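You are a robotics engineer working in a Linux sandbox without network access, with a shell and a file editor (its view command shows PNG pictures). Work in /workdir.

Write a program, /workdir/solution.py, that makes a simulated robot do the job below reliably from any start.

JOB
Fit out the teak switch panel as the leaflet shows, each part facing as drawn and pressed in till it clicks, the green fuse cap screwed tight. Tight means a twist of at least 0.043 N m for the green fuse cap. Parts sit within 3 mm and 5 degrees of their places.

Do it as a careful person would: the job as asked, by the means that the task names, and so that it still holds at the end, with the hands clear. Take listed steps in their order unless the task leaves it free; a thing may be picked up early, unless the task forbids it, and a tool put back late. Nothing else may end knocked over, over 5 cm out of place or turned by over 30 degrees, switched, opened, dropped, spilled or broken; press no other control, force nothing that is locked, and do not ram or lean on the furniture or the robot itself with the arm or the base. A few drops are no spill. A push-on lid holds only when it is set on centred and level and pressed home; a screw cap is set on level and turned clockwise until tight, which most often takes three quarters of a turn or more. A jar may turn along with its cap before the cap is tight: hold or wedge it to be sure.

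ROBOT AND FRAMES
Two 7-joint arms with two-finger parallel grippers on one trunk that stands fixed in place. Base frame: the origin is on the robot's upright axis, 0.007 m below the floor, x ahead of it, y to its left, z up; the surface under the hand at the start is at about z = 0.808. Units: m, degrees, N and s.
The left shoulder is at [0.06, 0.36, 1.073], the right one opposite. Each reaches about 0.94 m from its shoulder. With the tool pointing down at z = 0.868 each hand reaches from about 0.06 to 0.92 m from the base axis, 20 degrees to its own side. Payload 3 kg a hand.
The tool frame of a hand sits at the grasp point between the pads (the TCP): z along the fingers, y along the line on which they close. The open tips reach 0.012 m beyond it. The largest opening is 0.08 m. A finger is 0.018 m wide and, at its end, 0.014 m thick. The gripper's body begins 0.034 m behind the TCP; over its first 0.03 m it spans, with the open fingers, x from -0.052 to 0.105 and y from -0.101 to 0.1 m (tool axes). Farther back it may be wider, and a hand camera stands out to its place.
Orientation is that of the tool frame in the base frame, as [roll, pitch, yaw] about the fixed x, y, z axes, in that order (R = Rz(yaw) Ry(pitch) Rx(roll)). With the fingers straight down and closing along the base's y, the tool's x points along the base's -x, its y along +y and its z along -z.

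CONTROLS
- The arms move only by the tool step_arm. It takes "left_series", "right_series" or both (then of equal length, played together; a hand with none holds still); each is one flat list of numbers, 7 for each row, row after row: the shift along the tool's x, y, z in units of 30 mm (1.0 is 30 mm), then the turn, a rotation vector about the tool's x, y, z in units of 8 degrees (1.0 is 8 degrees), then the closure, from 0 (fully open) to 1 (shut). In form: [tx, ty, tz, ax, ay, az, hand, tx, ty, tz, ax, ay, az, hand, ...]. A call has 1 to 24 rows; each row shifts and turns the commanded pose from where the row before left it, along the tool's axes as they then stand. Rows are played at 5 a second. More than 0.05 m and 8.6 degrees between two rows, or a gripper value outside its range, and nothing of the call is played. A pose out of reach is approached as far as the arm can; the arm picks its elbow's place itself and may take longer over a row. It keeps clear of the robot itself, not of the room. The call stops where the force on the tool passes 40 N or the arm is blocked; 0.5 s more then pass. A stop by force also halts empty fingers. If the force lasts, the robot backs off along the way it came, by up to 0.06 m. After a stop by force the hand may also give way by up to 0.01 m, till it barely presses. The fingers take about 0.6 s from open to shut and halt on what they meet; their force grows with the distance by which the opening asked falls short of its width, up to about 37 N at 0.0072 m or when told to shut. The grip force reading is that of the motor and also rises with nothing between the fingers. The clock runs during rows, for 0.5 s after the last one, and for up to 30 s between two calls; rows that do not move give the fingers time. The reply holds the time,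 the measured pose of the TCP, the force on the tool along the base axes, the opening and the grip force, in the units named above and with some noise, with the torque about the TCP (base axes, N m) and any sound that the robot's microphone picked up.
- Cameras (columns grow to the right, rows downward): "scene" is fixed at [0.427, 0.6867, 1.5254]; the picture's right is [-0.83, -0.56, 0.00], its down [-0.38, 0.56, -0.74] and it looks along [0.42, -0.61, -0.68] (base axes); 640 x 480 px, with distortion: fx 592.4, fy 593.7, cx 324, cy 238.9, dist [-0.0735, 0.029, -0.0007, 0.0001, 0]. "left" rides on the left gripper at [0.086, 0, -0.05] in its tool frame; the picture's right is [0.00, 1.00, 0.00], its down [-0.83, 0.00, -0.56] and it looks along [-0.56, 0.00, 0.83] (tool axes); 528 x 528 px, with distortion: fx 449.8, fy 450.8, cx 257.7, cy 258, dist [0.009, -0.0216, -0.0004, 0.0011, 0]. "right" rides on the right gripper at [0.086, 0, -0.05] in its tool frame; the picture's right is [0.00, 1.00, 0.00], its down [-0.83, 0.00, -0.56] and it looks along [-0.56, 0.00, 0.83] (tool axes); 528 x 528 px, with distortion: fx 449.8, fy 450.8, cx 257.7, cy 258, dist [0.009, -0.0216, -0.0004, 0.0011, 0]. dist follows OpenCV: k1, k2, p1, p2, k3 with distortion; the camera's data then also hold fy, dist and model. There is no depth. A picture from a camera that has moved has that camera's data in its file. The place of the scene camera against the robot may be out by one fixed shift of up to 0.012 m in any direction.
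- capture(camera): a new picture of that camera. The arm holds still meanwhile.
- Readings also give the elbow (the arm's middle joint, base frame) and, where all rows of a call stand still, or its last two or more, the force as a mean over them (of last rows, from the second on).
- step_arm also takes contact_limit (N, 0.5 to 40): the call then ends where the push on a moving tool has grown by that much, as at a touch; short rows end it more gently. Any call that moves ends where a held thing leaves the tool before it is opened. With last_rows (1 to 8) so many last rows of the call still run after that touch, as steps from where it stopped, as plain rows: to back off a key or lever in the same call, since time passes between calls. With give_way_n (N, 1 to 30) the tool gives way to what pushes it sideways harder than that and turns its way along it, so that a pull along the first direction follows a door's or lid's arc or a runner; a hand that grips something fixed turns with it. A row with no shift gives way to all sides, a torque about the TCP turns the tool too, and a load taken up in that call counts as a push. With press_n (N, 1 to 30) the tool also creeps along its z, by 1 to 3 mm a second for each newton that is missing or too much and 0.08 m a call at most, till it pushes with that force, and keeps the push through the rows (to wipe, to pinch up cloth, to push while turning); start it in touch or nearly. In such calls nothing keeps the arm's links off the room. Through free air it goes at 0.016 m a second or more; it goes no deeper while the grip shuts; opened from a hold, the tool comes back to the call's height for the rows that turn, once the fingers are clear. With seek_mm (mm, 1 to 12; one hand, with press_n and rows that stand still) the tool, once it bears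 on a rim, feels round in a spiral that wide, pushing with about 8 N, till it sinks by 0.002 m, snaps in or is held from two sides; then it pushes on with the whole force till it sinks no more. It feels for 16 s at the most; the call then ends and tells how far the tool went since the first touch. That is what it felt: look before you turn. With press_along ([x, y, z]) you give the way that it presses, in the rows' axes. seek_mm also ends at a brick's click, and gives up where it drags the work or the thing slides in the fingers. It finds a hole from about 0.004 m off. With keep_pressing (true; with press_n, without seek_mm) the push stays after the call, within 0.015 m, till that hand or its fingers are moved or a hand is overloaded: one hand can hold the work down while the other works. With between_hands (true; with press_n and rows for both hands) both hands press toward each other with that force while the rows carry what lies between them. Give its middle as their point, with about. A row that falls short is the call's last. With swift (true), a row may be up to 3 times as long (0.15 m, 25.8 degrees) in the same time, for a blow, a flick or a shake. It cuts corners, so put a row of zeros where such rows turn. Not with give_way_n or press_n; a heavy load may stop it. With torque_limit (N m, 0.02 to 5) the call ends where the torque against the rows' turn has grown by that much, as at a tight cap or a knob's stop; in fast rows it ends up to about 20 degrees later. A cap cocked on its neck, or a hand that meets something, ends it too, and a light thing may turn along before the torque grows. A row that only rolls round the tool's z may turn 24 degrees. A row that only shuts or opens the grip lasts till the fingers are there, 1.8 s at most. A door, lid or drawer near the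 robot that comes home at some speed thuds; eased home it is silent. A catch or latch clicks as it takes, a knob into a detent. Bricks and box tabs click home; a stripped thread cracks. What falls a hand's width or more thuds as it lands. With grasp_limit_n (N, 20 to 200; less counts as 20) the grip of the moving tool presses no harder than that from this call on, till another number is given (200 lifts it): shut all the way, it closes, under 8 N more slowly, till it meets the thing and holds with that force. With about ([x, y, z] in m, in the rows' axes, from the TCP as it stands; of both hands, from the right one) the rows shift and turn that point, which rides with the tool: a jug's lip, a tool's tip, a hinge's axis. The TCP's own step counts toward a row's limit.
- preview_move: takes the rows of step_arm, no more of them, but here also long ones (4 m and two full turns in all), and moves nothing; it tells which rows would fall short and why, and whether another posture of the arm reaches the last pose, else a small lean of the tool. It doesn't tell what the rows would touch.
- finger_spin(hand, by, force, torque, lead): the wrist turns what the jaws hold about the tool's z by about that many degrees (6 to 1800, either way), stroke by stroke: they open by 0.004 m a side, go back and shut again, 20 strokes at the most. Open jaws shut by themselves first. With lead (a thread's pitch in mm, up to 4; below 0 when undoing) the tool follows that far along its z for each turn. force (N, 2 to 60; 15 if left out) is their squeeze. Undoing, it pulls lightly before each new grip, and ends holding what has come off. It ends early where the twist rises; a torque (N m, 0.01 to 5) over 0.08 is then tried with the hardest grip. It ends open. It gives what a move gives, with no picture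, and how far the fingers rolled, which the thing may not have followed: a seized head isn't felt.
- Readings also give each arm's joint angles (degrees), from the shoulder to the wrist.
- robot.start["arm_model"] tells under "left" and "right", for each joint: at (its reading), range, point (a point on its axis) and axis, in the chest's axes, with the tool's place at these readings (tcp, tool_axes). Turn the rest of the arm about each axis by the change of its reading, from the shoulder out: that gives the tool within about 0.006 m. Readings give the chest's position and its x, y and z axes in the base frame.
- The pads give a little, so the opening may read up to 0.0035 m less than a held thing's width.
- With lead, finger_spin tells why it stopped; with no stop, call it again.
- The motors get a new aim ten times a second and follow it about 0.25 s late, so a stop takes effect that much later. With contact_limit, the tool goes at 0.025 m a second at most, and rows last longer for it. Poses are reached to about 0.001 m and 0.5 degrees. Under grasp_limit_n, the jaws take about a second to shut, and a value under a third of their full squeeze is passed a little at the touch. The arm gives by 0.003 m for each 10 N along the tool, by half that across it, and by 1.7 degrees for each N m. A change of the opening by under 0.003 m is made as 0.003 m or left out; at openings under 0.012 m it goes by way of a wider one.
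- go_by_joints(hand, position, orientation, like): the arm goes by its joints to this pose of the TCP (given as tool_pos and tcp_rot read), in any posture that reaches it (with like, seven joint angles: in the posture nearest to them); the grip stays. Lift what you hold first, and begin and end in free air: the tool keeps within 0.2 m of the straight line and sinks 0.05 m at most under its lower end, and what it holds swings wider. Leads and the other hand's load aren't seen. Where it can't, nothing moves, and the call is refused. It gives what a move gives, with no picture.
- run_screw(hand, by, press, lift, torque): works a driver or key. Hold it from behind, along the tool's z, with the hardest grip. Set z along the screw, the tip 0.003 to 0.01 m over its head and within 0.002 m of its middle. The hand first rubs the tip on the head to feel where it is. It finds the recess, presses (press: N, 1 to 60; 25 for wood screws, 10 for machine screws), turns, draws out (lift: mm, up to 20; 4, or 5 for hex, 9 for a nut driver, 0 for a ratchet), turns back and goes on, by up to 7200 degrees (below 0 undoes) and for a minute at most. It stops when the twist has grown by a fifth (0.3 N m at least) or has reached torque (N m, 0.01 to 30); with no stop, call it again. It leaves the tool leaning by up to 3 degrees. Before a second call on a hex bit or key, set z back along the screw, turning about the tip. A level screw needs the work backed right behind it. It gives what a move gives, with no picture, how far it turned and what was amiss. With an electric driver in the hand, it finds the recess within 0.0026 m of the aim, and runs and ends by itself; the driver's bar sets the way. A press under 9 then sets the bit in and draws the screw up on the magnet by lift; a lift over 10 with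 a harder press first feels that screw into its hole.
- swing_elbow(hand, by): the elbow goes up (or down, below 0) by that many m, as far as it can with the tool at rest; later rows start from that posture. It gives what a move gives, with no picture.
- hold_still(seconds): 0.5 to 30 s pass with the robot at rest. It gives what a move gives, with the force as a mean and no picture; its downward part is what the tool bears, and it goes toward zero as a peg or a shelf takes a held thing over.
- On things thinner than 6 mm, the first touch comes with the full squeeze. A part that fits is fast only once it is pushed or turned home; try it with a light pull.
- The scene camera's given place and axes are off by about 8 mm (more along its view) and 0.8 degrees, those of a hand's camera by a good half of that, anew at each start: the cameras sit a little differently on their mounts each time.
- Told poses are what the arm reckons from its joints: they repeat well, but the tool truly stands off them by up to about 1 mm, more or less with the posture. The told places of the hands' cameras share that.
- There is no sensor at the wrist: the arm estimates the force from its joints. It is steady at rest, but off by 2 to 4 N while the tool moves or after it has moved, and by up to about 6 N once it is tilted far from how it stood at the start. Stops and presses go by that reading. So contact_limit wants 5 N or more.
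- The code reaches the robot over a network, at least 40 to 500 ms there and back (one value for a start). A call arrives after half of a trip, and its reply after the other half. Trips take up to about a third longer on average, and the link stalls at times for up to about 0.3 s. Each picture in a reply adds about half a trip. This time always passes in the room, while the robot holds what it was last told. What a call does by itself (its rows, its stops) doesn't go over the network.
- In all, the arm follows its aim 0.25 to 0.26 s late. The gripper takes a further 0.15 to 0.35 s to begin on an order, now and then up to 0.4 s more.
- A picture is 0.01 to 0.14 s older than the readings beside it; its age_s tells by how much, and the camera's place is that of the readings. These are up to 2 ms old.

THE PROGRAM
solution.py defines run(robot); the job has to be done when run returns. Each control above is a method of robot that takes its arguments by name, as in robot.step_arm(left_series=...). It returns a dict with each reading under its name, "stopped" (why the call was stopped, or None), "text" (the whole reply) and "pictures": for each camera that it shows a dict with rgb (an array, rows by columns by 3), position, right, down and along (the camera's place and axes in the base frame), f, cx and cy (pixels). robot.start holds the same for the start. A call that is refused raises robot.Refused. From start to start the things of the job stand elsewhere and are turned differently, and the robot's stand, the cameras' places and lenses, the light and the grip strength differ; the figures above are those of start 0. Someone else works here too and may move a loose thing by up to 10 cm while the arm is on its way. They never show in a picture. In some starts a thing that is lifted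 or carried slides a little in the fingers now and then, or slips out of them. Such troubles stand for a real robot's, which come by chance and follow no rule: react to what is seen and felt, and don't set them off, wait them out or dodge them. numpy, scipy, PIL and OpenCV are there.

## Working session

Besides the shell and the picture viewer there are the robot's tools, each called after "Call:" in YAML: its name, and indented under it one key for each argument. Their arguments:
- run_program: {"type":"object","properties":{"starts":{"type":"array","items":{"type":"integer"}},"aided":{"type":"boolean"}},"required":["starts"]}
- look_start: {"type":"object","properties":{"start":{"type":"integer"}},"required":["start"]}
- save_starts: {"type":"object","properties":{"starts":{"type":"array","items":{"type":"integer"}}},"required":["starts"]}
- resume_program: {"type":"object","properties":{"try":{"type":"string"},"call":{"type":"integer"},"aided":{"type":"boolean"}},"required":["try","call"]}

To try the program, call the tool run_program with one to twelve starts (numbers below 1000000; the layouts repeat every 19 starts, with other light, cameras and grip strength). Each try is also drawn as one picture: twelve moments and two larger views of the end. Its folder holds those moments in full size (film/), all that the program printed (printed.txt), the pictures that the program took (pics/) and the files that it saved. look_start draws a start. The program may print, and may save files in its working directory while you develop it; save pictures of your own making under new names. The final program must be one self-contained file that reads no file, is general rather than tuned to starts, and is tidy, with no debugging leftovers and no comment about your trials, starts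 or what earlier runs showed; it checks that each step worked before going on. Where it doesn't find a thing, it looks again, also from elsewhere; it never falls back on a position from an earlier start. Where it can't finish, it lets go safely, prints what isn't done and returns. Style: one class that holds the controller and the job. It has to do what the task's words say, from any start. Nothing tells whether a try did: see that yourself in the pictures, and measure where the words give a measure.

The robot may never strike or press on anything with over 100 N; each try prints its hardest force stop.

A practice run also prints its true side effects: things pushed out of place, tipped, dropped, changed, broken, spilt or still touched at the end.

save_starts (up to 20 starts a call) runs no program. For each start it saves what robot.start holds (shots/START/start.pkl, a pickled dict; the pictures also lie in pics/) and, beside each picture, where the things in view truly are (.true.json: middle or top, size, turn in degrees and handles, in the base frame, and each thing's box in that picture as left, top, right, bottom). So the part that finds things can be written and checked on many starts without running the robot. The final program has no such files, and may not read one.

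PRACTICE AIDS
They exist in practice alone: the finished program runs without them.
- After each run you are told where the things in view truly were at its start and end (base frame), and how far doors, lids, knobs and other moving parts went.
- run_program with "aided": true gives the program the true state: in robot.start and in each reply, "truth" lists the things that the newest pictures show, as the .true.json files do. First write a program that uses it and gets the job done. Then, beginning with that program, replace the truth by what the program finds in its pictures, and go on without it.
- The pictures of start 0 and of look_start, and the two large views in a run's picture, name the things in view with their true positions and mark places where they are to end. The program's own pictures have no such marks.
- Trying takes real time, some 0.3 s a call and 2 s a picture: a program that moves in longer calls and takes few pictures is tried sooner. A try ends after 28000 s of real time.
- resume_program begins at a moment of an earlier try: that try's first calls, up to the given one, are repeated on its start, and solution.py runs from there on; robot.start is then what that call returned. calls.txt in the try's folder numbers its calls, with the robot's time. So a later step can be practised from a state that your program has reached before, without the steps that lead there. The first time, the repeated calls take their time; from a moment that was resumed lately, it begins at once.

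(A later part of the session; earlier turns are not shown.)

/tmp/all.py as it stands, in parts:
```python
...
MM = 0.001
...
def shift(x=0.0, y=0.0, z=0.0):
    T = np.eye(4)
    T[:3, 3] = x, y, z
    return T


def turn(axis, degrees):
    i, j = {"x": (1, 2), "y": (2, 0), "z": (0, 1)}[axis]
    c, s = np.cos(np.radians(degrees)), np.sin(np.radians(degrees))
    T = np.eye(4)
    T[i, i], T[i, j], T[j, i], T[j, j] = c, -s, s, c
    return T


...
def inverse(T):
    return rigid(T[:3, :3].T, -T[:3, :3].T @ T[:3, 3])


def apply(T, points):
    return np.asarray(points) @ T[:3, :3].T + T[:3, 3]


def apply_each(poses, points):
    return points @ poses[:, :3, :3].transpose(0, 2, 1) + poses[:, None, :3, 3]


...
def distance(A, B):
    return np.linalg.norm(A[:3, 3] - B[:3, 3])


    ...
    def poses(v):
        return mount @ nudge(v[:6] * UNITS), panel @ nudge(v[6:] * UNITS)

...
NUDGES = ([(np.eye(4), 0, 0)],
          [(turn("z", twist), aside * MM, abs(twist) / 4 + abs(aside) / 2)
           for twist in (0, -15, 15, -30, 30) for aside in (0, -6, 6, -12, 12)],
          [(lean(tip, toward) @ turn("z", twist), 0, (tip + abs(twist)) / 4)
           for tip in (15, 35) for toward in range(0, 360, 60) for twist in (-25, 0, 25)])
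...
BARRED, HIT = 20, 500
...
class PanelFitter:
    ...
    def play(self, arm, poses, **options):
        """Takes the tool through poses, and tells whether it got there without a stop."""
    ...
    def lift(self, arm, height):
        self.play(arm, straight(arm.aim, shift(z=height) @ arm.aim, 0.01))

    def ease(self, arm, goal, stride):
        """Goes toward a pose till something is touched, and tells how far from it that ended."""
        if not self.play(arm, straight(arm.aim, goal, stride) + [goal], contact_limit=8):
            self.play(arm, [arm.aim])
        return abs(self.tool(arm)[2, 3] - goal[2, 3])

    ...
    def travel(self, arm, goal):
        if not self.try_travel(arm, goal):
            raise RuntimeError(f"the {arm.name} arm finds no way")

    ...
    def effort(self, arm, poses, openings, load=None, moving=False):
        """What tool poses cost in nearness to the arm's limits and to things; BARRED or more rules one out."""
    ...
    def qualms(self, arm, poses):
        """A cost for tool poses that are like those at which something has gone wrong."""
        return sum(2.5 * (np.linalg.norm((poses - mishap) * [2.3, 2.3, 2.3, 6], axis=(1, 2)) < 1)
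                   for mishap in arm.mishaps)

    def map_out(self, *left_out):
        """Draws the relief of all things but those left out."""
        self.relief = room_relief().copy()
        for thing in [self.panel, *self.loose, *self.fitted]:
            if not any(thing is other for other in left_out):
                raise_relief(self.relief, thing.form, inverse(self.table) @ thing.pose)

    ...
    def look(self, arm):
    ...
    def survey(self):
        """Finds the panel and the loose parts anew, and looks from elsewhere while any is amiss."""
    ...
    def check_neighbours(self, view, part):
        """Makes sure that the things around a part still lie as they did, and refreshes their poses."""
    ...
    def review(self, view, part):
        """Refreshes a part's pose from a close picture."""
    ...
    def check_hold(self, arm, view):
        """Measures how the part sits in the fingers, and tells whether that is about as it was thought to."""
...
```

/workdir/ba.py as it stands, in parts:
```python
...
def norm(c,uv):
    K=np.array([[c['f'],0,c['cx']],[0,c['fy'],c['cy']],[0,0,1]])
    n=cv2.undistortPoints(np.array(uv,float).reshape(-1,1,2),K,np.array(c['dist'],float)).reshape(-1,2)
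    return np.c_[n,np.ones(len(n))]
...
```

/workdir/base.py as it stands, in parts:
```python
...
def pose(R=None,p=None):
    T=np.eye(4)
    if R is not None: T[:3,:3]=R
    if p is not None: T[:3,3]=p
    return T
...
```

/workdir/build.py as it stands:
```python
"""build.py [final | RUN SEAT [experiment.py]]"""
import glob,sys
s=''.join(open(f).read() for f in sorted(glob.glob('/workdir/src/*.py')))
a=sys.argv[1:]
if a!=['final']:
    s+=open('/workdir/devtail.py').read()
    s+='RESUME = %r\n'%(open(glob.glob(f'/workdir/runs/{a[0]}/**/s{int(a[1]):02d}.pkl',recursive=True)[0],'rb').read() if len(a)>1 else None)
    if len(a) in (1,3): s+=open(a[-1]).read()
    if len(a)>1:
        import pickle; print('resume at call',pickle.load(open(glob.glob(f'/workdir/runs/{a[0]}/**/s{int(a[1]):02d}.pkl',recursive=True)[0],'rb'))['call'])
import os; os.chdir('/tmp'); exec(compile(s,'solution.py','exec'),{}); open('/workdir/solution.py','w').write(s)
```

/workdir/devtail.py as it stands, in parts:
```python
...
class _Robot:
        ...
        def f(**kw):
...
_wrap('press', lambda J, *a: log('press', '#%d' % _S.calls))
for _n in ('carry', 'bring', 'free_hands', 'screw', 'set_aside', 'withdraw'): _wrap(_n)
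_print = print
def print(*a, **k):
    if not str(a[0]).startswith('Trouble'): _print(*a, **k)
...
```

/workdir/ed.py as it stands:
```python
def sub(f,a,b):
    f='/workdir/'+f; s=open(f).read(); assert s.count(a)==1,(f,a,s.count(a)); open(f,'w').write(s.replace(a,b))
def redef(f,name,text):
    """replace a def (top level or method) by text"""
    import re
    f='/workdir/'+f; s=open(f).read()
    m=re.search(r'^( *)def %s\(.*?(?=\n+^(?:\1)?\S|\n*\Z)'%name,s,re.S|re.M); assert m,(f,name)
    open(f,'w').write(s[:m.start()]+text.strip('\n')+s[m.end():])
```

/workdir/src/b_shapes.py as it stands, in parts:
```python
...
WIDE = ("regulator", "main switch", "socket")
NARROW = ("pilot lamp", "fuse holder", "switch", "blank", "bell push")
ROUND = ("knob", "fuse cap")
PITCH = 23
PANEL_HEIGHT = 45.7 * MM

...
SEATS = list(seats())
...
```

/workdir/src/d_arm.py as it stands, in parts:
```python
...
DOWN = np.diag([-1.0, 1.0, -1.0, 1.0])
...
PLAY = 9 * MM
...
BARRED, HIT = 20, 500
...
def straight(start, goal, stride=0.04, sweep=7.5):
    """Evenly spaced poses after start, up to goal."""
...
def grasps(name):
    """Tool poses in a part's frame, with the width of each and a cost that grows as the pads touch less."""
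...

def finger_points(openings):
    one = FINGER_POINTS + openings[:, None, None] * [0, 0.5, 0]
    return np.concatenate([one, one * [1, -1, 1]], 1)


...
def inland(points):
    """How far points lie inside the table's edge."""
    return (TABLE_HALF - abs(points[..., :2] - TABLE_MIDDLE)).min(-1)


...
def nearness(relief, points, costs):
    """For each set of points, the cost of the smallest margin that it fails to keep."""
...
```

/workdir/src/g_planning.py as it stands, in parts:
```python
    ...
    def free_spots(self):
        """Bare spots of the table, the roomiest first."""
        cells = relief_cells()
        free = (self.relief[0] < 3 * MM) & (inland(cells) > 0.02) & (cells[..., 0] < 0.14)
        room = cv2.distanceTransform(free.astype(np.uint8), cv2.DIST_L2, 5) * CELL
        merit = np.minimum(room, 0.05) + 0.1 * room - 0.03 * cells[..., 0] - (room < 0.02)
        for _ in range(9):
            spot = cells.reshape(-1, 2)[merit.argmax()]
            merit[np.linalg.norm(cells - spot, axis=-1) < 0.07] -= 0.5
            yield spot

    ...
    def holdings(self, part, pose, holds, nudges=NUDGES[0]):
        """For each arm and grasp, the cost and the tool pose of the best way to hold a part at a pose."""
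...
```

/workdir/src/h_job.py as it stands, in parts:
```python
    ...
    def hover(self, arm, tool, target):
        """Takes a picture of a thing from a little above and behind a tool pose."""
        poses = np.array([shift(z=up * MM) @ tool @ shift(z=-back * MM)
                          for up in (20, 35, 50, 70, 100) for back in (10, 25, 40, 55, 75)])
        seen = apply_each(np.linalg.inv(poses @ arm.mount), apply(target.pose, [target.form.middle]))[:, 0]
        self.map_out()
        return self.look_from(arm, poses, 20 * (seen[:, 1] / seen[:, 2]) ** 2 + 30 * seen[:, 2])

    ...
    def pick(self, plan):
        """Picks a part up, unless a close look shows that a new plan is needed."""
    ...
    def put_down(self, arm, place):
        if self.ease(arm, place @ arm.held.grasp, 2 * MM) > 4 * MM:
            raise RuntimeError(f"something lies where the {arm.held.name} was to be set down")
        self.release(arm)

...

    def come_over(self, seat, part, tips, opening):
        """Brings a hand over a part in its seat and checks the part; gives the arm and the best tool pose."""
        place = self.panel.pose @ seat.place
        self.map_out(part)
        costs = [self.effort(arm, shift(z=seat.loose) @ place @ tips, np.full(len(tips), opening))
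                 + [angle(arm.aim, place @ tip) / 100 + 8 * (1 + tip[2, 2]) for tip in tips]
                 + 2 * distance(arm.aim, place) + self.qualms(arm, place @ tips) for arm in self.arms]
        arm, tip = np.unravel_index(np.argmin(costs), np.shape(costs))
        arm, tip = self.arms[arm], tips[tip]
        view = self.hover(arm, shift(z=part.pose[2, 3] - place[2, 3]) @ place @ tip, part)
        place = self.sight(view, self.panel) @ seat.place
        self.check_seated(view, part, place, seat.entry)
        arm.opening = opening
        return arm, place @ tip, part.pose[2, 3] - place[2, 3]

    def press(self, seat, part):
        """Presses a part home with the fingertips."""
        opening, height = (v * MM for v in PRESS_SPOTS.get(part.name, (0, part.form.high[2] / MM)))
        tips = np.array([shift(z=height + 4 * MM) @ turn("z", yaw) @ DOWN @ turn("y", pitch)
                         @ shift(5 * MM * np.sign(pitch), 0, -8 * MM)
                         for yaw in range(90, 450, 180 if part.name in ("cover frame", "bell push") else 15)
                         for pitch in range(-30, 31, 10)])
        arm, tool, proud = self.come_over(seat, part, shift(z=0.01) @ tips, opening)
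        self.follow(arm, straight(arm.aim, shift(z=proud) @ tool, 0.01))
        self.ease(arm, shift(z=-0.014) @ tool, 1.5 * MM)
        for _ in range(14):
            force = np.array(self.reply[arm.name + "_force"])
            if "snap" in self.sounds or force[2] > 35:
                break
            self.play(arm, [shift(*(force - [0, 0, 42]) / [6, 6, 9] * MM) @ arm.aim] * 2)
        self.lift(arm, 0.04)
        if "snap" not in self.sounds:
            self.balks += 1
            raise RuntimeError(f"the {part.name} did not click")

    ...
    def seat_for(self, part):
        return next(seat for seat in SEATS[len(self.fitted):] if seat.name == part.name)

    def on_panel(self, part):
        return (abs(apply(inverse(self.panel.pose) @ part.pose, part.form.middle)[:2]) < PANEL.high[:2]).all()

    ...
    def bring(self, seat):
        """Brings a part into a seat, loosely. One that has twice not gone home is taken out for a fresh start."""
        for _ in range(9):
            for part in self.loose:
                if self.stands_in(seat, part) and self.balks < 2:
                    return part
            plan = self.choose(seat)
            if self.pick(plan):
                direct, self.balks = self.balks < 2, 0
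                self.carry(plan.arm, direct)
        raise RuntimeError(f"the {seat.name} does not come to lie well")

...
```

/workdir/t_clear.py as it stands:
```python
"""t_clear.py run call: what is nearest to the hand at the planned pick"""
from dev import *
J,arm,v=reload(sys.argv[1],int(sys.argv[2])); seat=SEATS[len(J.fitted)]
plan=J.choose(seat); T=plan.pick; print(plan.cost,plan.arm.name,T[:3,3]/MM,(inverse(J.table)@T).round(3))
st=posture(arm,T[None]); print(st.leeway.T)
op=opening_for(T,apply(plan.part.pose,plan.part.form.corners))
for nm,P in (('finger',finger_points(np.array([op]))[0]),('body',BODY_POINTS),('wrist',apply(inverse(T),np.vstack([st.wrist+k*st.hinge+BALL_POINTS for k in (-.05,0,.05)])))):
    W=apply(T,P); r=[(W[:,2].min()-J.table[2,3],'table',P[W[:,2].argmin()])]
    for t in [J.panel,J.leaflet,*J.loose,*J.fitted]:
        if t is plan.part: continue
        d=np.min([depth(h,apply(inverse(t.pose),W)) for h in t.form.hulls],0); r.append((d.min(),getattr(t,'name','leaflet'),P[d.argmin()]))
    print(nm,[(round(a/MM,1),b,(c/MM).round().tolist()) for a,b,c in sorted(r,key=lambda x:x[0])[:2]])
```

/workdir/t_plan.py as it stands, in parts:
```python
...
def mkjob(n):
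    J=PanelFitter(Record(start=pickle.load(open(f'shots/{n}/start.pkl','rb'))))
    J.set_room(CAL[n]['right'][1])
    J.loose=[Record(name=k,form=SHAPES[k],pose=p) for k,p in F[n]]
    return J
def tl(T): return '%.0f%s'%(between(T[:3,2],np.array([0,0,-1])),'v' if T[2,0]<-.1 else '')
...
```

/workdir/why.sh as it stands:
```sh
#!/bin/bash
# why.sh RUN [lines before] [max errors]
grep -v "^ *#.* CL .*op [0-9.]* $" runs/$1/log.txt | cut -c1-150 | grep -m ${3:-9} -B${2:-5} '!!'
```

View /tmp/a.png

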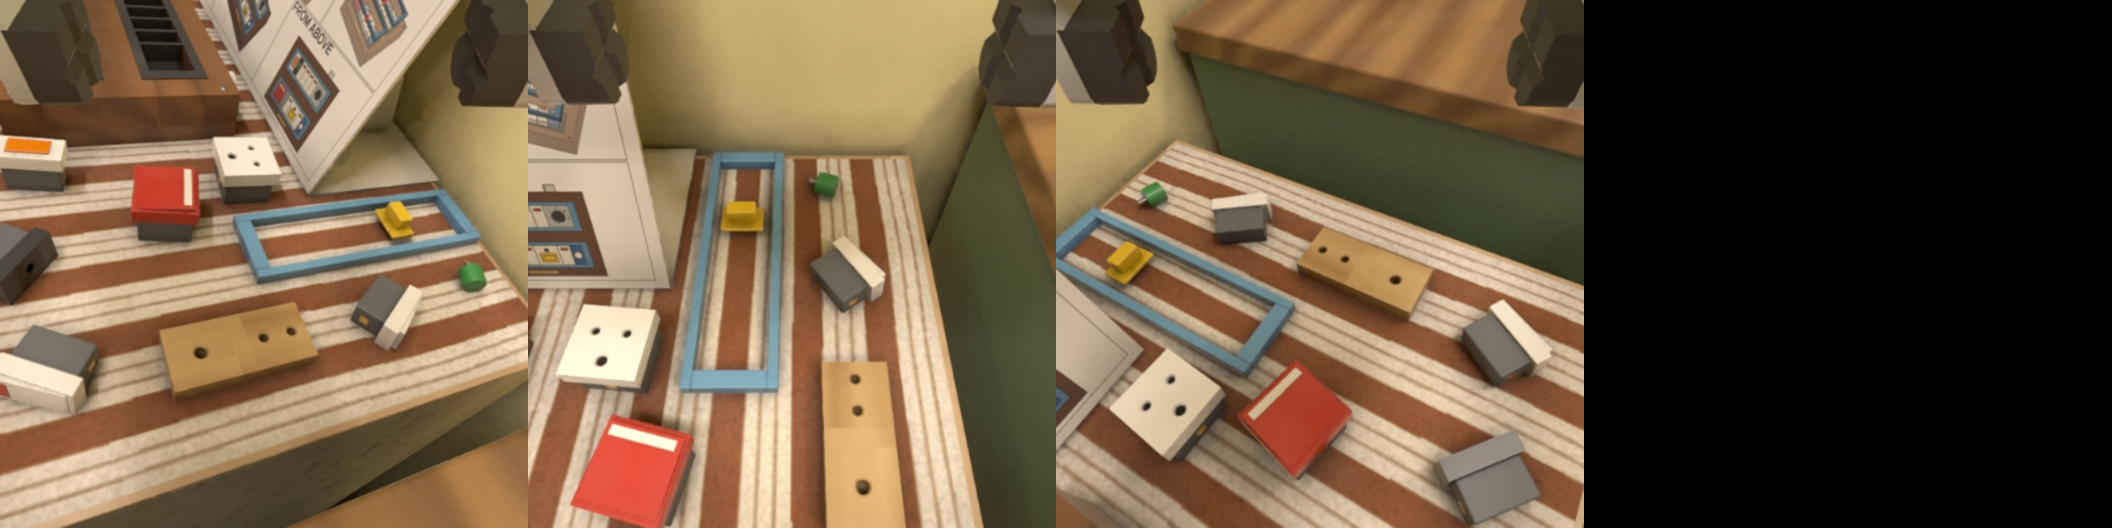

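```bash
cd /workdir && python - <<'E'
from ed import *
sub('src/d_arm.py','''def finger_points(''','''def fingertips(yaws, steepest):
    """Tool poses in which the fingertips rest on the origin from above."""
    return np.array([shift(z=4 * MM) @ turn("z", yaw) @ DOWN @ turn("y", pitch)
                     @ shift(5 * MM * np.sign(pitch), 0, -8 * MM)
                     for yaw in yaws for pitch in range(-steepest, steepest + 1, 10)])


def finger_points(''')
sub('src/h_job.py','''        tips = np.array([shift(z=height + 4 * MM) @ turn("z", yaw) @ DOWN @ turn("y", pitch)
                         @ shift(5 * MM * np.sign(pitch), 0, -8 * MM)
                         for yaw in range(90, 450, 180 if part.name in ("cover frame", "bell push") else 15)
                         for pitch in range(-30, 31, 10)])
        arm, tool, proud = self.come_over(seat, part, shift(z=0.01) @ tips, opening)
''','''        tips = fingertips(range(90, 450, 180 if part.name in ("cover frame", "bell push") else 15), 30)
        arm, tool, proud = self.come_over(seat, part, shift(z=height + 0.01) @ tips, opening)
''')
open('src/g_planning.py','a').write('''    def awkwardness(self, part, pose):
        holds, _, faults = grasps(part.name)
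        return (self.holdings(part, pose, holds)[0] + faults).min()

    def obstacles(self, part, poses):
        """What it costs to slide a part over the cloth through poses."""
        points = apply_each(inverse(self.table) @ poses, part.form.edge[::3]) * [1, 1, 0] + [0, 0, 7.5 * MM]
        return nearness(self.relief, points, (HIT, 3, 1, 0)).max() + HIT * (inland(points[-1]).min() < 0.01)

    def plan_drag(self, part):
        """How the fingertips can draw a flat-topped part to where it is easier to pinch, if that pays."""
        self.map_out(part)
        best = Record(cost=min(self.awkwardness(part, part.pose), 12) - 4, arm=None)
        flat = part.name in NARROW + WIDE or part.name == "knob" and abs(part.pose[2, 2]) > 0.99
        if best.cost < 0 or not flat or abs(part.pose[2, :3]).max() < 0.98 or self.on_panel(part):
            return best
        top = [*apply(part.pose, part.form.middle)[:2], apply(part.pose, part.form.corners)[:, 2].max()]
        tips = shift(*top) @ fingertips(range(0, 360, 15), 50)
        for toward, length in itertools.product(range(0, 360, 15), (0.02, 0.04, 0.07)):
            way = np.array([shift(*turn("z", toward)[:3, 0] * gone) for gone in np.linspace(0, length, 10)])
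            fee = self.obstacles(part, way[2:] @ part.pose) + 10 * length
            if fee < best.cost:
                fee += self.awkwardness(part, way[-1] @ part.pose)
            for arm in self.arms if fee < best.cost else ():
                costs = np.max([self.effort(arm, step @ tips, np.zeros(len(tips))) for step in way[::3]], axis=0)
                costs += fee + self.qualms(arm, tips) + 1 + tips[:, 2, 2]
                if costs.min() < best.cost:
                    best = Record(cost=costs.min(), arm=arm, tool=tips[costs.argmin()], motion=way[-1])
        return best

    def plan_rake(self, part, frame):
        """How a cover frame can be laid round a part and pulled toward the robot."""
        holds, widths, faults = grasps(frame.name)
        self.map_out(frame)
        picks, tools = self.holdings(frame, frame.pose, holds)
        self.map_out(frame, part)
        x, y, _ = apply(inverse(self.table) @ part.pose, part.form.middle)
        best = Record(cost=HIT)
        for yaw, length in itertools.product(range(-150, -29, 10), (0.06, 0.1)):
            centred = self.table @ shift(x, y) @ turn("z", yaw)
            inside = apply(inverse(centred) @ part.pose, part.form.corners)
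            way = np.array([centred @ shift(y=inside[:, 1].max() - 0.086 - gone) for gone in np.linspace(0, length, 7)])
            fee = self.obstacles(frame, way) + HIT * (abs(inside[:, 0]).max() > 0.021) + 1 / length
            if fee < best.cost:
                costs, starts = self.holdings(frame, way[0], holds)
                motion = way[-1] @ inverse(way[0])
                costs += [self.effort(arm, motion @ start, widths + PLAY) for arm, start in zip(self.arms, starts)]
                costs += picks + faults + fee
                arm, hold = np.unravel_index(costs.argmin(), costs.shape)
                if costs.min() < best.cost:
                    best = Record(cost=costs.min(), part=frame, arm=self.arms[arm], pick=tools[arm, hold],
                                  grasp=holds[hold], width=widths[hold], motion=motion,
                                  place=starts[arm, hold] @ inverse(holds[hold]))
        return best

''')
sub('src/h_job.py','''    def come_over(''','''    def drag(self, part):
        """Draws a part that is awkward to pinch over the cloth; tells whether it has set about that."""
        plan, planned = self.plan_drag(part), part.pose
        arm = plan.arm
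        if arm is None:
            return False
        self.review(self.hover(arm, plan.tool, part), part)
        if distance(part.pose, planned) < 3 * MM:
            arm.opening = 0
            self.travel(arm, shift(z=0.015) @ plan.tool)
            if self.ease(arm, shift(z=-6 * MM) @ plan.tool, MM) > 9 * MM:
                raise RuntimeError(f"the fingers met something over the {part.name}")
            self.play(arm, straight(arm.aim, plan.motion @ arm.aim, 4 * MM), press_n=5, press_along=list(-arm.aim[2, :3]))
            arm.aim, part.pose = self.tool(arm), plan.motion @ part.pose
            self.lift(arm, 0.04)
        return True

    def rake(self, part):
        """Draws a part that is out of reach nearer with a cover frame."""
        plans = [self.plan_rake(part, frame) for frame in self.loose if frame.name == "cover frame" != part.name]
        plan = min(plans, key=lambda plan: plan.cost, default=Record(cost=HIT))
        if plan.cost >= HIT:
            raise RuntimeError(f"the {part.name} cannot be taken hold of")
        if self.pick(plan):
            arm, frame = plan.arm, plan.part
            self.map_out()
            self.travel(arm, shift(z=0.04) @ plan.place @ frame.grasp)
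            view = self.look(arm)
            self.check_hold(arm, view)
            self.check_neighbours(view, frame)
            if self.ease(arm, shift(z=2 * MM) @ plan.place @ frame.grasp, 2 * MM) > 3 * MM:
                raise RuntimeError(f"the cover frame does not go round the {part.name}")
            self.ease(arm, plan.motion @ arm.aim, 3 * MM)
            self.put_down(arm, shift(z=-2 * MM) @ arm.aim @ inverse(frame.grasp))
            self.survey()

    def come_over(''')
redef('src/h_job.py','choose','''
    def far_off(self, part):
        return min(np.linalg.norm(apply(part.pose, part.form.middle) - arm.shoulder) for arm in self.arms) > 0.9

    def choose(self, seat):
        """The plan for the handiest part for a seat.

        Parts that have strayed onto the panel come first, and so do far ones while a frame is there to rake with.
        """
        parts = [part for part in self.loose if self.on_panel(part) and part.name != "block"]
        if seat.name == "cover frame":
            parts = parts or [part for part in self.loose if self.far_off(part) and part.name in SMALL]
        parts = parts or [part for part in self.loose if part.name == seat.name]
        if not parts:
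            raise RuntimeError(f"no {seat.name} is in sight")
        plans = []
        for part in sorted(parts, key=lambda part: part.pose[0, 3] - part.pose[2, 2]):
            if all(plan.cost > 8 for plan in plans):
                plans.append(self.plan(part, self.seat_for(part), direct=part.name == seat.name and self.balks < 2))
        return min(plans, key=lambda plan: plan.cost)
''')
sub('src/h_job.py','''            if self.pick(plan):
                direct,''','''            if self.drag(plan.part):
                continue
            if plan.cost >= HIT:
                self.rake(plan.part)
            elif self.pick(plan):
                direct,''')
sub('src/h_job.py','for _ in range(9):\n            for part in self.loose:','for _ in range(14):\n            for part in self.loose:')
sub('src/b_shapes.py','''ROUND = ("knob", "fuse cap")
''','''ROUND = ("knob", "fuse cap")
SMALL = ("socket guard", *ROUND)
''')
E
cat > t_far.py <<'E'
from t_plan import *
def go(n):
    J=mkjob(n); o=[]
    for seat in SEATS:
        C=sorted([p for p in J.loose if p.name==seat.name],key=lambda p:p.pose[0,3]-p.pose[2,2]); p=C[0]
        for q in [p]+[q for q in J.loose if seat is SEATS[13] and J.far_off(q) and q.name in SMALL]:
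            t=time.time(); d=J.plan_drag(q)
            if d.arm: o.append('%s %s %.1f drag %.1f %s %s %.0fs'%(q.name,(apply(inverse(J.table),q.pose[:3,3])[:2]*1000).round(),J.awkwardness(q,q.pose),d.cost,tl(d.tool),(d.motion[:2,3]/MM).round(),time.time()-t))
            elif q is not p:
                o.append('%s plan %.1f'%(q.name,J.plan(q,J.seat_for(q),direct=False).cost))
                r=min((J.plan_rake(q,f) for f in J.loose if f.name=='cover frame'),key=lambda r:r.cost)
                if r.cost<HIT: o.append('rake %.1f %s %s %s'%(r.cost,r.grasp[:3,3]/MM,tl(r.pick),r.motion[:2,3]/MM))
            elif J.awkwardness(q,q.pose)>5: o.append('%s %.1f'%(q.name,J.awkwardness(q,q.pose)))
        J.loose=[x for x in J.loose if x is not p]; p.pose=J.panel.pose@seat.place; J.fitted.append(p)
    return f'{n}: '+' | '.join(o)
if __name__=='__main__':
    from multiprocessing import Pool
    cv2.setNumThreads(1); print('\n'.join(Pool(2).map(go,list(map(int,sys.argv[1:])) or range(19),1)))
E
time python t_far.py
```

```text
0: socket guard plan 19.9 | rake 13.4 [-0.    43.436 16.185] 10 [-100.       0.292] | fuse cap plan inf | socket guard inf | fuse cap inf
1: blank [ 46. 168.] inf drag 1.2 0 [-20.  35.] 2s
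2: fuse cap 24.4
3: fuse holder [  87. -185.] 7.0 drag 2.7 0 [-35. -20.] 0s
4: switch [207. 371.] inf drag 7.6 50 [-39. -10.] 0s
5: fuse cap inf
6: fuse holder inf | switch [  75. -190.] inf drag 0.9 10v [-68. -18.] 1s
7: 
8: bell push [ 44. 168.] inf drag 1.7 10 [-20.  35.] 1s | knob plan 15.1 | rake 16.1 [  0.    -60.     17.006] 0 [-90.756 -41.992] | knob 6.0
9: switch [  81. -167.] inf drag 3.1 10v [-68. -18.] 1s | fuse cap 7.7
10: switch [ 107. -350.] 16.1 drag 2.5 10v [10. 17.] 0s | socket guard plan 14.2 | rake 20.0 [ 0.    64.07  16.083] 20 [-92.031  39.119] | socket guard inf | fuse cap 5.0
11: switch 6.1
12: 
13: fuse holder [ 208. -341.] inf drag 2.9 30 [-40.   0.] 1s
14: fuse cap 9.5
15: fuse holder [ 218. -328.] inf drag 5.5 30v [-40.   0.] 1s | switch 5.2 | fuse cap 5.2
16: fuse cap 8.2
17: knob plan 10.2 | rake 13.1 [  0.    -60.     17.006] 0 [-99.501   9.975]
18: regulator [ 80. 169.] 4.9 drag 0.5 10v [ 0. 40.] 1s | fuse cap 7.2
real	0m55.392s
user	1m45.522s
sys	0m1.702s
```

```bash
cd /workdir && python - <<'E'
from ed import *
redef('src/g_planning.py','awkwardness','''
    def awkwardness(self, part, pose, nudges):
        holds, _, faults = grasps(part.name)
        return (self.holdings(part, pose, holds, nudges)[0] + faults).min()
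''')
redef('src/g_planning.py','plan_drag','''
    def drags(self, part):
        """The ways in which the fingertips can draw a flat-topped part over the cloth."""
        top = [*apply(part.pose, part.form.middle)[:2], apply(part.pose, part.form.corners)[:, 2].max()]
        tips = shift(*top) @ fingertips(range(0, 360, 15), 50)
        for toward, length in itertools.product(range(0, 360, 15), (0.02, 0.04, 0.07)):
            way = np.array([shift(*turn("z", toward)[:3, 0] * gone) for gone in np.linspace(0, length, 10)])
            fee = self.obstacles(part, way[2:] @ part.pose) + 10 * length
            for arm in self.arms if fee < HIT else ():
                costs = np.max([self.effort(arm, step @ tips, np.zeros(len(tips))) for step in way[::3]], axis=0)
                costs += fee + self.qualms(arm, tips) + 1 + tips[:, 2, 2]
                yield Record(cost=costs.min(), arm=arm, tool=tips[costs.argmin()], motion=way[-1])

    def plan_drag(self, part):
        """The drag that makes a part easiest to pinch, if any pays."""
        flat = part.name in NARROW + WIDE or part.name == "knob" and abs(part.pose[2, 2]) > 0.99
        if not flat or abs(part.pose[2, :3]).max() < 0.98 or self.on_panel(part):
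            return None
        self.map_out(part)
        best = None
        for nudges, worst in zip(NUDGES, (12, BARRED)):
            bar = min(self.awkwardness(part, part.pose, nudges), worst) - 4
            if best or bar < 0:
                break
            for drag in self.drags(part):
                if drag.cost < bar:
                    drag.cost += self.awkwardness(part, drag.motion @ part.pose, nudges)
                if drag.cost < bar:
                    best, bar = drag, drag.cost
        return best
''')
sub('src/h_job.py','''        arm = plan.arm
        if arm is None:
            return False
''','''        if plan is None:
            return False
        arm = plan.arm
''')
E
sed -i 's/if d.arm:/if d:/; s/J.awkwardness(q,q.pose)/J.awkwardness(q,q.pose,NUDGES[0])/g; s/^            elif J.awk/                J.loose=[x for x in J.loose if x is not q]+[Record(**vars(q)|dict(pose=J.table@shift(-.05,.25,.008)))]\n            elif J.awk/' t_far.py; time python t_far.py 0 6 11 15
```

```text
0: socket guard plan 19.9 | rake 13.4 [-0.    43.436 16.185] 10 [-100.       0.292] | fuse cap plan inf | rake 15.7 [ 0.    60.097 15.4  ] 20 [-93.869  34.476]
6: fuse holder inf | switch [  75. -190.] inf drag 0.9 10v [-68. -18.] 2s
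11: switch 6.1 | socket guard 7.7
15: fuse holder [ 218. -328.] inf drag 5.5 30v [-40.   0.] 1s | switch 5.2 | fuse cap 5.2
real	0m32.728s
user	0m56.020s
sys	0m2.081s
```

```bash
cd /workdir && python build.py; rm /tmp/stem.pkl
```

```text
(no output)
```

Call:
run_program:
  starts: [0,15,14,11,10,8,9]
  aided: true

```text
start 0: the program ran to its end; ended at 1636 s after 847 calls; force stops 0; side effects: none; picture: runs/027_start0/film.png
truly, at the start (base frame, m): pilot lamp module middle [0.673, -0.128, 0.824], turned -103.0 degrees; fuse holder module middle [0.652, -0.207, 0.818], turned 139.0 degrees; white switch module middle [0.654, 0.212, 0.825], turned -101.0 degrees; white switch module middle [0.653, 0.279, 0.818], turned 36.0 degrees; white switch module middle [0.741, 0.376, 0.818], turned 94.0 degrees; white switch module middle [0.724, 0.326, 0.818], turned 51.0 degrees; fan regulator module middle [0.773, 0.205, 0.828], turned -85.0 degrees; red main switch module middle [0.756, -0.182, 0.825], turned -104.0 degrees; grey blank module middle [0.78, 0.274, 0.818], turned 179.0 degrees; white switch module middle [0.885, -0.3, 0.818], turned 124.0 degrees; socket module middle [0.825, -0.154, 0.823], turned 85.0 degrees; white switch module middle [0.669, -0.288, 0.818], turned 55.0 degrees; blue bell push module middle [0.912, 0.377, 0.818], turned -152.0 degrees; blue cover frame middle [0.91, 0.297, 0.812], turned 0.0 degrees; blue cover frame middle [0.909, -0.223, 0.812], turned 0.0 degrees; green fuse cap middle [0.975, -0.286, 0.816], turned -110.0 degrees
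truly, at the end (base frame, m): white switch module middle [0.79, 0.047, 0.85], turned -89.0 degrees; white switch module middle [0.79, 0.024, 0.85], turned -90.0 degrees; white switch module middle [0.79, 0.001, 0.849], turned -90.0 degrees; fan regulator module middle [0.79, -0.033, 0.852], turned -90.0 degrees; red main switch module middle [0.705, 0.105, 0.849], turned -90.0 degrees; grey blank module middle [0.705, 0.07, 0.848], turned -90.0 degrees; white switch module middle [0.705, -0.022, 0.85], turned -90.0 degrees; socket module middle [0.705, 0.013, 0.848], turned -90.0 degrees; white switch module middle [0.705, 0.047, 0.849], turned -90.0 degrees; blue bell push module middle [0.705, -0.045, 0.849], turned 91.0 degrees; blue cover frame middle [0.909, -0.223, 0.812], turned 0.0 degrees; green fuse cap middle [0.975, -0.286, 0.816], turned -110.0 degrees; yellow socket guard middle [0.771, -0.148, 0.819], turned 148.0 degrees; drilled pine block middle [0.774, -0.3, 0.814], turned 0.0 degrees; teak switch panel middle [0.754, 0.036, 0.83], turned -90.0 degrees; switch panel leaflet middle [0.952, 0.034, 0.95], turned -90.0 degrees
!! pick #502 the main switch has left the fingers
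ambda>
    _wrap('pick', lambda J, p: log('pick', '#%d' % _S.calls, p.arm.name, p.part.name, _mm(J, p.part.pose), 'cost %.1f w %.0f/%.0f' % (p.cost, p.width / MM, opening_for(p.pick, apply(p.part.pose, p.part.form.corners)) / MM), _tl(p.pick), '>', _tl(p.place @ p.grasp), 'final' if p.final else _mm(J, p.place), 'tcp', p.grasp[:3, 3] / MM))
                                                                                                                                                                                                                                                                                     ^^^^^^^
AttributeError: 'types.SimpleNamespace' object has no attribute 'final'

fitted 13 calls 847 cpu 324

start 15: the program ran to its end; ended at 2301 s after 1069 calls; force stops 0; side effects: none; picture: runs/027_start15/film.png
truly, at the start (base frame, m): pilot lamp module middle [0.613, -0.18, 0.803], turned -70.0 degrees; fuse holder module middle [0.921, -0.357, 0.803], turned -50.0 degrees; white switch module middle [0.689, 0.186, 0.811], turned -119.0 degrees; white switch module middle [0.601, 0.227, 0.803], turned 49.0 degrees; white switch module middle [0.932, 0.314, 0.803], turned 47.0 degrees; white switch module middle [0.783, 0.325, 0.803], turned -160.0 degrees; fan regulator module middle [0.762, 0.167, 0.814], turned -15.0 degrees; red main switch module middle [0.762, -0.198, 0.811], turned -52.0 degrees; grey blank module middle [0.855, 0.333, 0.803], turned -4.0 degrees; white switch module middle [0.624, -0.278, 0.803], turned -130.0 degrees; socket module middle [0.696, -0.28, 0.809], turned -82.0 degrees; white switch module middle [0.57, -0.354, 0.803], turned -163.0 degrees; blue bell push module middle [0.713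, 0.269, 0.803], turned 28.0 degrees; blue cover frame middle [0.88, 0.239, 0.798], turned -2.0 degrees; blue cover frame middle [0.864, -0.281, 0.798], turned -2.0 degrees; green fuse cap middle [0.807, -0.366, 0.802], turned -27.0 degrees
truly, at the end (base frame, m): pilot lamp module middle [0.756, 0.061, 0.834], turned -92.0 degrees; fuse holder module middle [0.755, 0.038, 0.833], turned -93.0 degrees; white switch module middle [0.754, 0.015, 0.836], turned -92.0 degrees; white switch module middle [0.753, -0.031, 0.836], turned -92.0 degrees; white switch module middle [0.752, -0.054, 0.836], turned -92.0 degrees; fan regulator module middle [0.752, -0.089, 0.838], turned -92.0 degrees; red main switch module middle [0.67, 0.051, 0.835], turned -91.0 degrees; grey blank module middle [0.67, 0.017, 0.834], turned 88.0 degrees; white switch module middle [0.669, -0.006, 0.836], turned -92.0 degrees; socket module middle [0.668, -0.041, 0.833], turned -92.0 degrees; white switch module middle [0.754, -0.008, 0.835], turned -92.0 degrees; blue cover frame middle [0.669, -0.018, 0.844], turned 88.0 degrees; blue cover frame middle [0.753, -0.02, 0.844], turned 88.0 degrees; green fuse cap middle [0.755, 0.038, 0.854], turned -77.0 degrees; black regulator knob middle [0.752, -0.089, 0.858], turned -103.0 degrees; scorched batten holder middle [0.506, -0.603, 0.909], turned -2.0 degrees
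!! carry #640 the switch has left the fingers
!! carry #718 the switch has left the fingers
All parts have clicked home and the fuse cap is tight.
fitted 18 calls 1069 cpu 326

start 14: the program ran to its end; ended at 1920 s after 1022 calls; force stops 0; side effects: none; picture: runs/027_start14/film.png
truly, at the start (base frame, m): pilot lamp module middle [0.656, -0.242, 0.819], turned 172.0 degrees; fuse holder module middle [0.588, -0.376, 0.819], turned -149.0 degrees; white switch module middle [0.653, 0.208, 0.819], turned -112.0 degrees; white switch module middle [0.839, 0.281, 0.819], turned -125.0 degrees; white switch module middle [0.745, 0.229, 0.819], turned 150.0 degrees; white switch module middle [0.679, 0.29, 0.819], turned 135.0 degrees; fan regulator module middle [0.723, 0.162, 0.83], turned -97.0 degrees; red main switch module middle [0.711, -0.237, 0.827], turned -96.0 degrees; grey blank module middle [0.954, 0.27, 0.819], turned -8.0 degrees; white switch module middle [0.594, -0.262, 0.819], turned 132.0 degrees; socket module middle [0.705, -0.322, 0.825], turned -89.0 degrees; white switch module middle [0.82, -0.425, 0.819], turned 85.0 degrees; blue bell push module middle [0.768, 0.31, 0.819], turned -2.0 degrees; blue cover frame middle [0.9, 0.192, 0.814], turned -5.0 degrees; blue cover frame middle [0.859, -0.327, 0.814], turned -5.0 degrees; green fuse cap middle [0.793, -0.219, 0.818], turned 64.0 degrees
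truly, at the end (base frame, m): pilot lamp module middle [0.767, 0.021, 0.851], turned 86.0 degrees; fuse holder module middle [0.765, -0.002, 0.85], turned -94.0 degrees; white switch module middle [0.763, -0.025, 0.852], turned -94.0 degrees; white switch module middle [0.758, -0.094, 0.852], turned -94.0 degrees; white switch module middle [0.677, -0.042, 0.851], turned -94.0 degrees; white switch module middle [0.76, -0.071, 0.851], turned -94.0 degrees; fan regulator module middle [0.756, -0.128, 0.854], turned -94.0 degrees; red main switch module middle [0.681, 0.016, 0.851], turned -94.0 degrees; grey blank module middle [0.679, -0.019, 0.85], turned 86.0 degrees; white switch module middle [0.762, -0.048, 0.852], turned -94.0 degrees; socket module middle [0.674, -0.076, 0.849], turned -94.0 degrees; white switch module middle [0.672, -0.111, 0.852], turned -94.0 degrees; blue bell push module middle [0.67, -0.134, 0.851], turned -94.0 degrees; blue cover frame middle [0.676, -0.053, 0.86], turned 86.0 degrees; blue cover frame middle [0.761, -0.06, 0.86], turned 86.0 degrees; green fuse cap middle [0.764, -0.002, 0.871], turned -66.0 degrees
!! pick #206 the fingers met something over the switch
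All parts have clicked home and the fuse cap is tight.
fitted 18 calls 1022 cpu 338

start 11: the program ran to its end; ended at 2009 s after 1049 calls; force stops 0; side effects: none; picture: runs/027_start11/film.png
truly, at the start (base frame, m): pilot lamp module middle [0.826, -0.238, 0.811], turned 169.0 degrees; fuse holder module middle [0.688, -0.215, 0.817], turned -52.0 degrees; white switch module middle [0.666, 0.294, 0.811], turned -14.0 degrees; white switch module middle [0.622, 0.158, 0.811], turned -176.0 degrees; white switch module middle [0.732, 0.26, 0.811], turned 89.0 degrees; white switch module middle [0.822, 0.293, 0.811], turned -100.0 degrees; fan regulator module middle [0.752, 0.173, 0.822], turned 176.0 degrees; red main switch module middle [0.754, -0.244, 0.819], turned 86.0 degrees; grey blank module middle [0.687, 0.161, 0.811], turned 82.0 degrees; white switch module middle [0.65, -0.297, 0.811], turned -12.0 degrees; socket module middle [0.743, -0.314, 0.817], turned -101.0 degrees; white switch module middle [0.895, -0.379, 0.811], turned -93.0 degrees; blue bell push module middle [0.653, 0.227, 0.811], turned -146.0 degrees; blue cover frame middle [0.91, 0.208, 0.806], turned -1.0 degrees; blue cover frame middle [0.898, -0.312, 0.806], turned -1.0 degrees; green fuse cap middle [0.832, -0.366, 0.81], turned 30.0 degrees
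truly, at the end (base frame, m): pilot lamp module middle [0.787, 0.03, 0.842], turned -91.0 degrees; fuse holder module middle [0.786, 0.006, 0.842], turned -91.0 degrees; white switch module middle [0.7, -0.038, 0.843], turned -91.0 degrees; white switch module middle [0.785, -0.062, 0.844], turned -91.0 degrees; white switch module middle [0.785, -0.085, 0.843], turned -91.0 degrees; white switch module middle [0.785, -0.039, 0.843], turned -91.0 degrees; fan regulator module middle [0.783, -0.12, 0.846], turned -91.0 degrees; red main switch module middle [0.701, 0.02, 0.843], turned -91.0 degrees; grey blank module middle [0.701, -0.015, 0.841], turned 89.0 degrees; white switch module middle [0.786, -0.016, 0.843], turned -91.0 degrees; socket module middle [0.699, -0.072, 0.841], turned -91.0 degrees; white switch module middle [0.698, -0.107, 0.844], turned -91.0 degrees; blue bell push module middle [0.699, -0.13, 0.843], turned 89.0 degrees; blue cover frame middle [0.7, -0.049, 0.852], turned -91.0 degrees; blue cover frame middle [0.785, -0.051, 0.852], turned 89.0 degrees; green fuse cap middle [0.786, 0.006, 0.862], turned 106.0 degrees
!! pick #183 the right arm does not get to where it has to look
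All parts have clicked home and the fuse cap is tight.
fitted 18 calls 1049 cpu 369

start 10: the program ran to its end; ended at 1965 s after 1004 calls; force stops 0; side effects: none; picture: runs/027_start10/film.png
truly, at the start (base frame, m): pilot lamp module middle [0.723, -0.15, 0.818], turned -126.0 degrees; fuse holder module middle [0.674, -0.279, 0.818], turned -31.0 degrees; white switch module middle [0.735, 0.197, 0.818], turned -88.0 degrees; white switch module middle [0.896, 0.366, 0.818], turned -39.0 degrees; white switch module middle [0.652, 0.368, 0.818], turned -135.0 degrees; white switch module middle [0.8, 0.365, 0.818], turned 5.0 degrees; fan regulator module middle [0.684, 0.276, 0.828], turned -175.0 degrees; red main switch module middle [0.799, -0.172, 0.825], turned -126.0 degrees; grey blank module middle [0.787, 0.287, 0.818], turned -172.0 degrees; white switch module middle [0.657, -0.204, 0.825], turned -100.0 degrees; socket module middle [0.748, -0.24, 0.823], turned -95.0 degrees; white switch module middle [0.842, -0.345, 0.818], turned -3.0 degrees; blue bell push module middle [0.834, 0.185, 0.818], turned -79.0 degrees; blue cover frame middle [0.928, 0.278, 0.812], turned -1.0 degrees; blue cover frame middle [0.899, -0.255, 0.812], turned -3.0 degrees; green fuse cap middle [0.649, -0.347, 0.816], turned 162.0 degrees
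truly, at the end (base frame, m): pilot lamp module middle [0.798, 0.094, 0.849], turned -93.0 degrees; fuse holder module middle [0.796, 0.071, 0.848], turned 87.0 degrees; white switch module middle [0.792, 0.002, 0.85], turned -93.0 degrees; white switch module middle [0.792, -0.021, 0.849], turned -93.0 degrees; white switch module middle [0.794, 0.025, 0.849], turned -93.0 degrees; white switch module middle [0.709, 0.03, 0.85], turned -93.0 degrees; fan regulator module middle [0.789, -0.055, 0.852], turned -93.0 degrees; red main switch module middle [0.712, 0.087, 0.849], turned -93.0 degrees; grey blank module middle [0.71, 0.053, 0.848], turned 87.0 degrees; white switch module middle [0.795, 0.048, 0.849], turned -93.0 degrees; blue cover frame middle [0.708, 0.018, 0.858], turned 87.0 degrees; blue cover frame middle [0.793, 0.014, 0.858], turned 87.0 degrees; green fuse cap middle [0.795, 0.071, 0.869], turned -109.0 degrees; black regulator knob middle [0.789, -0.055, 0.872], turned -30.0 degrees; scorched batten holder middle [0.534, -0.57, 0.923], turned -3.0 degrees; insulating tape middle [0.834, -0.574, 0.929], turned -3.0 degrees
All parts have clicked home and the fuse cap is tight.
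fitted 18 calls 1004 cpu 275

start 8: the program ran to its end; ended at 1943 s after 1078 calls; force stops 0; side effects: none; picture: runs/027_start8/film.png
truly, at the start (base frame, m): pilot lamp module middle [0.682, -0.072, 0.813], turned -76.0 degrees; fuse holder module middle [0.707, -0.138, 0.806], turned 141.0 degrees; white switch module middle [0.796, 0.435, 0.806], turned 32.0 degrees; white switch module middle [0.667, 0.255, 0.806], turned -118.0 degrees; white switch module middle [0.628, 0.463, 0.806], turned 29.0 degrees; white switch module middle [0.636, 0.361, 0.806], turned -44.0 degrees; fan regulator module middle [0.737, 0.332, 0.816], turned -92.0 degrees; red main switch module middle [0.797, -0.087, 0.813], turned -111.0 degrees; grey blank module middle [0.705, 0.429, 0.806], turned 77.0 degrees; white switch module middle [0.895, -0.234, 0.806], turned -4.0 degrees; socket module middle [0.785, -0.158, 0.812], turned -84.0 degrees; white switch module middle [0.706, -0.286, 0.806], turned 2.0 degrees; blue bell push module middle [0.781, 0.263, 0.806], turned 8.0 degrees; blue cover frame middle [0.886, 0.366, 0.8], turned 5.0 degrees; blue cover frame middle [0.93, -0.152, 0.8], turned 5.0 degrees; green fuse cap middle [0.708, -0.222, 0.804], turned -29.0 degrees
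truly, at the end (base frame, m): pilot lamp module middle [0.782, 0.176, 0.837], turned -85.0 degrees; fuse holder module middle [0.784, 0.153, 0.836], turned 95.0 degrees; white switch module middle [0.79, 0.085, 0.838], turned -85.0 degrees; white switch module middle [0.703, 0.1, 0.838], turned -85.0 degrees; white switch module middle [0.788, 0.108, 0.838], turned -85.0 degrees; white switch module middle [0.786, 0.131, 0.838], turned -85.0 degrees; fan regulator module middle [0.795, 0.027, 0.841], turned -85.0 degrees; red main switch module middle [0.698, 0.157, 0.838], turned -85.0 degrees; grey blank module middle [0.701, 0.123, 0.836], turned 95.0 degrees; white switch module middle [0.793, 0.062, 0.837], turned -85.0 degrees; socket module middle [0.707, 0.066, 0.836], turned -85.0 degrees; blue bell push module middle [0.712, 0.008, 0.837], turned 95.0 degrees; blue cover frame middle [0.789, 0.096, 0.846], turned -85.0 degrees; blue cover frame middle [0.704, 0.088, 0.846], turned 95.0 degrees; green fuse cap middle [0.784, 0.154, 0.857], turned -51.0 degrees; black regulator knob middle [0.795, 0.027, 0.86], turned -171.0 degrees
!! bring #839 the socket guard cannot be taken hold of
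!! bring #881 the socket guard cannot be taken hold of
All parts have clicked home and the fuse cap is tight.
fitted 18 calls 1078 cpu 316

start 9: the program ran to its end; ended at 1955 s after 1097 calls; force stops 0; side effects: none; picture: runs/027_start9/film.png
truly, at the start (base frame, m): pilot lamp module middle [0.666, -0.129, 0.817], turned 138.0 degrees; fuse holder module middle [0.646, -0.28, 0.817], turned 83.0 degrees; white switch module middle [0.634, 0.213, 0.817], turned 93.0 degrees; white switch module middle [0.648, 0.35, 0.817], turned -137.0 degrees; white switch module middle [0.662, 0.429, 0.817], turned 90.0 degrees; white switch module middle [0.886, 0.416, 0.817], turned -52.0 degrees; fan regulator module middle [0.743, 0.228, 0.827], turned -126.0 degrees; red main switch module middle [0.741, -0.114, 0.824], turned -105.0 degrees; grey blank module middle [0.739, 0.407, 0.817], turned 120.0 degrees; white switch module middle [0.658, -0.201, 0.824], turned -65.0 degrees; socket module middle [0.745, -0.199, 0.822], turned -169.0 degrees; white switch module middle [0.816, -0.108, 0.817], turned -161.0 degrees; blue bell push module middle [0.642, 0.276, 0.817], turned -83.0 degrees; blue cover frame middle [0.878, 0.327, 0.811], turned 3.0 degrees; blue cover frame middle [0.908, -0.192, 0.811], turned 3.0 degrees; green fuse cap middle [0.68, -0.331, 0.815], turned -162.0 degrees
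truly, at the end (base frame, m): pilot lamp module middle [0.776, 0.148, 0.847], turned 91.0 degrees; fuse holder module middle [0.776, 0.125, 0.847], turned 90.0 degrees; white switch module middle [0.692, 0.077, 0.849], turned -89.0 degrees; white switch module middle [0.776, 0.079, 0.849], turned -89.0 degrees; white switch module middle [0.777, 0.056, 0.848], turned -89.0 degrees; white switch module middle [0.777, 0.033, 0.848], turned -89.0 degrees; fan regulator module middle [0.778, -0.002, 0.851], turned -89.0 degrees; red main switch module middle [0.69, 0.135, 0.848], turned -89.0 degrees; grey blank module middle [0.691, 0.1, 0.847], turned 91.0 degrees; white switch module middle [0.776, 0.102, 0.848], turned -88.0 degrees; socket module middle [0.692, 0.043, 0.846], turned -89.0 degrees; white switch module middle [0.693, 0.008, 0.849], turned -89.0 degrees; blue bell push module middle [0.693, -0.015, 0.848], turned 91.0 degrees; blue cover frame middle [0.777, 0.067, 0.857], turned -89.0 degrees; blue cover frame middle [0.692, 0.066, 0.857], turned 91.0 degrees; green fuse cap middle [0.776, 0.125, 0.867], turned -96.0 degrees
All parts have clicked home and the fuse cap is tight.
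fitted 18 calls 1097 cpu 424
```

```bash
cd /workdir && sed -i "s/'final' if p.final else/'final' if getattr(p, 'final', 0) else/; s/for _n in ('carry', /for _n in ('drag', 'rake', 'carry', /" devtail.py && python build.py 027_start0 13; grep -A14 "seat 13" runs/027_start0/log.txt | cut -c1-170; grep -v swing_el runs/027_start8/log.txt | grep -A12 "seat 15" | cut -c1-170; ./why.sh 027_start14 3 1; python t_clear.py 027_start14 $(grep -B4 '!! pick #206' runs/027_start14/log.txt | grep -o 'review #[0-9]*' | tr -dc 0-9) | tail -3
```

```text
resume at call 830
== seat 13 cover frame #830 cpu 295
  pick #830 right socket guard [ 191.2 -257.1    8.1] cost 20.2 w 21/48 36v > 35v [  26.2 -180.8    8. ] tcp [-3.5  0.  19.7]
   review #835 socket guard [ 0.5 -0.4 -0.7  0.9  0.   1.8] sup 0.53 col 0.82 
   #838  r CL [ 935.5 -226.1  833.7] F [-0.7 -1.1 -0.7] op 47.6 
   hold #841 [-0.8  0.4 -1.1  0.1  0.  -0.1] sup 0.39 op 23.8 
   hold #844 [ 0.2  0.2  0.2  0.   0.  -0. ] sup 0.38 op 23.8 
   put #844 [  23.2 -182.3    8. ] up 1.0 35v
    #845  r CL [ 770.9 -151.2  833.8] F [ 1.7 -1.4  0.5] op 23.8 
== seat 15 socket guard #839 cpu 259
 !! bring #839 the socket guard cannot be taken hold of
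 survey: missing {}  #881 cpu 271
 !! bring #881 the socket guard cannot be taken hold of
 survey: missing {}  #926 cpu 283
  pick #926 left socket guard [-122.6 -215.9    8.3] cost 0.7 w 11/31 0 > 0 final tcp [-0.  -3.5 15.3]
   review #931 socket guard [-0.4 -0.1 -0.3  1.2 -0.   0.1] sup 0.61 col 0.83 
   #934  l CL [ 642.3 -131.1  818.5] F [-0.7 -1.5  2.9] op 30.8 
   hold #937 [-1.   0.   1.2  0.1 -1.4 -0.3] sup 0.53 op 11.2 
   hold #940 [-0.  -0.  -0.1 -0.  -0.   0. ] sup 0.56 op 11.2 
   sight panel [0.39, -0.2, 0.21, 0.01, -0.11, 0.03] sup 0.21 n 990
   insert #940 1
    #941  l CL [701.5  67.9 880. ] F [-0.8  0.1  1.7] op 11.2 
  pick #198 right switch [-105.1 -216.    10.4] cost 6.1 w 45/54 30v > 55 final tcp [ 0.  -6.9  6. ]
   review #202 switch [-0.3 -0.2 -0.   0.3 -0.1 -1. ] sup 0.77 col 0.93 
   #205  r CL [ 600.5 -268.4  840.9] F [2.  1.6 1.8] op 53.9 TOUCH8
  !! pick #206 the fingers met something over the switch
finger [(np.float64(3.9), 'table', [7.0, -37.0, 12.0]), (np.float64(30.1), 'main switch', [10.0, -53.0, -33.0])]
body [(np.float64(3.8), 'block', [108.0, 14.0, -59.0]), (np.float64(4.7), 'main switch', [19.0, -101.0, -34.0])]
wrist [(np.float64(133.6), 'main switch', [-19.0, 90.0, -159.0]), (np.float64(134.5), 'socket', [-19.0, 90.0, -159.0])]
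```

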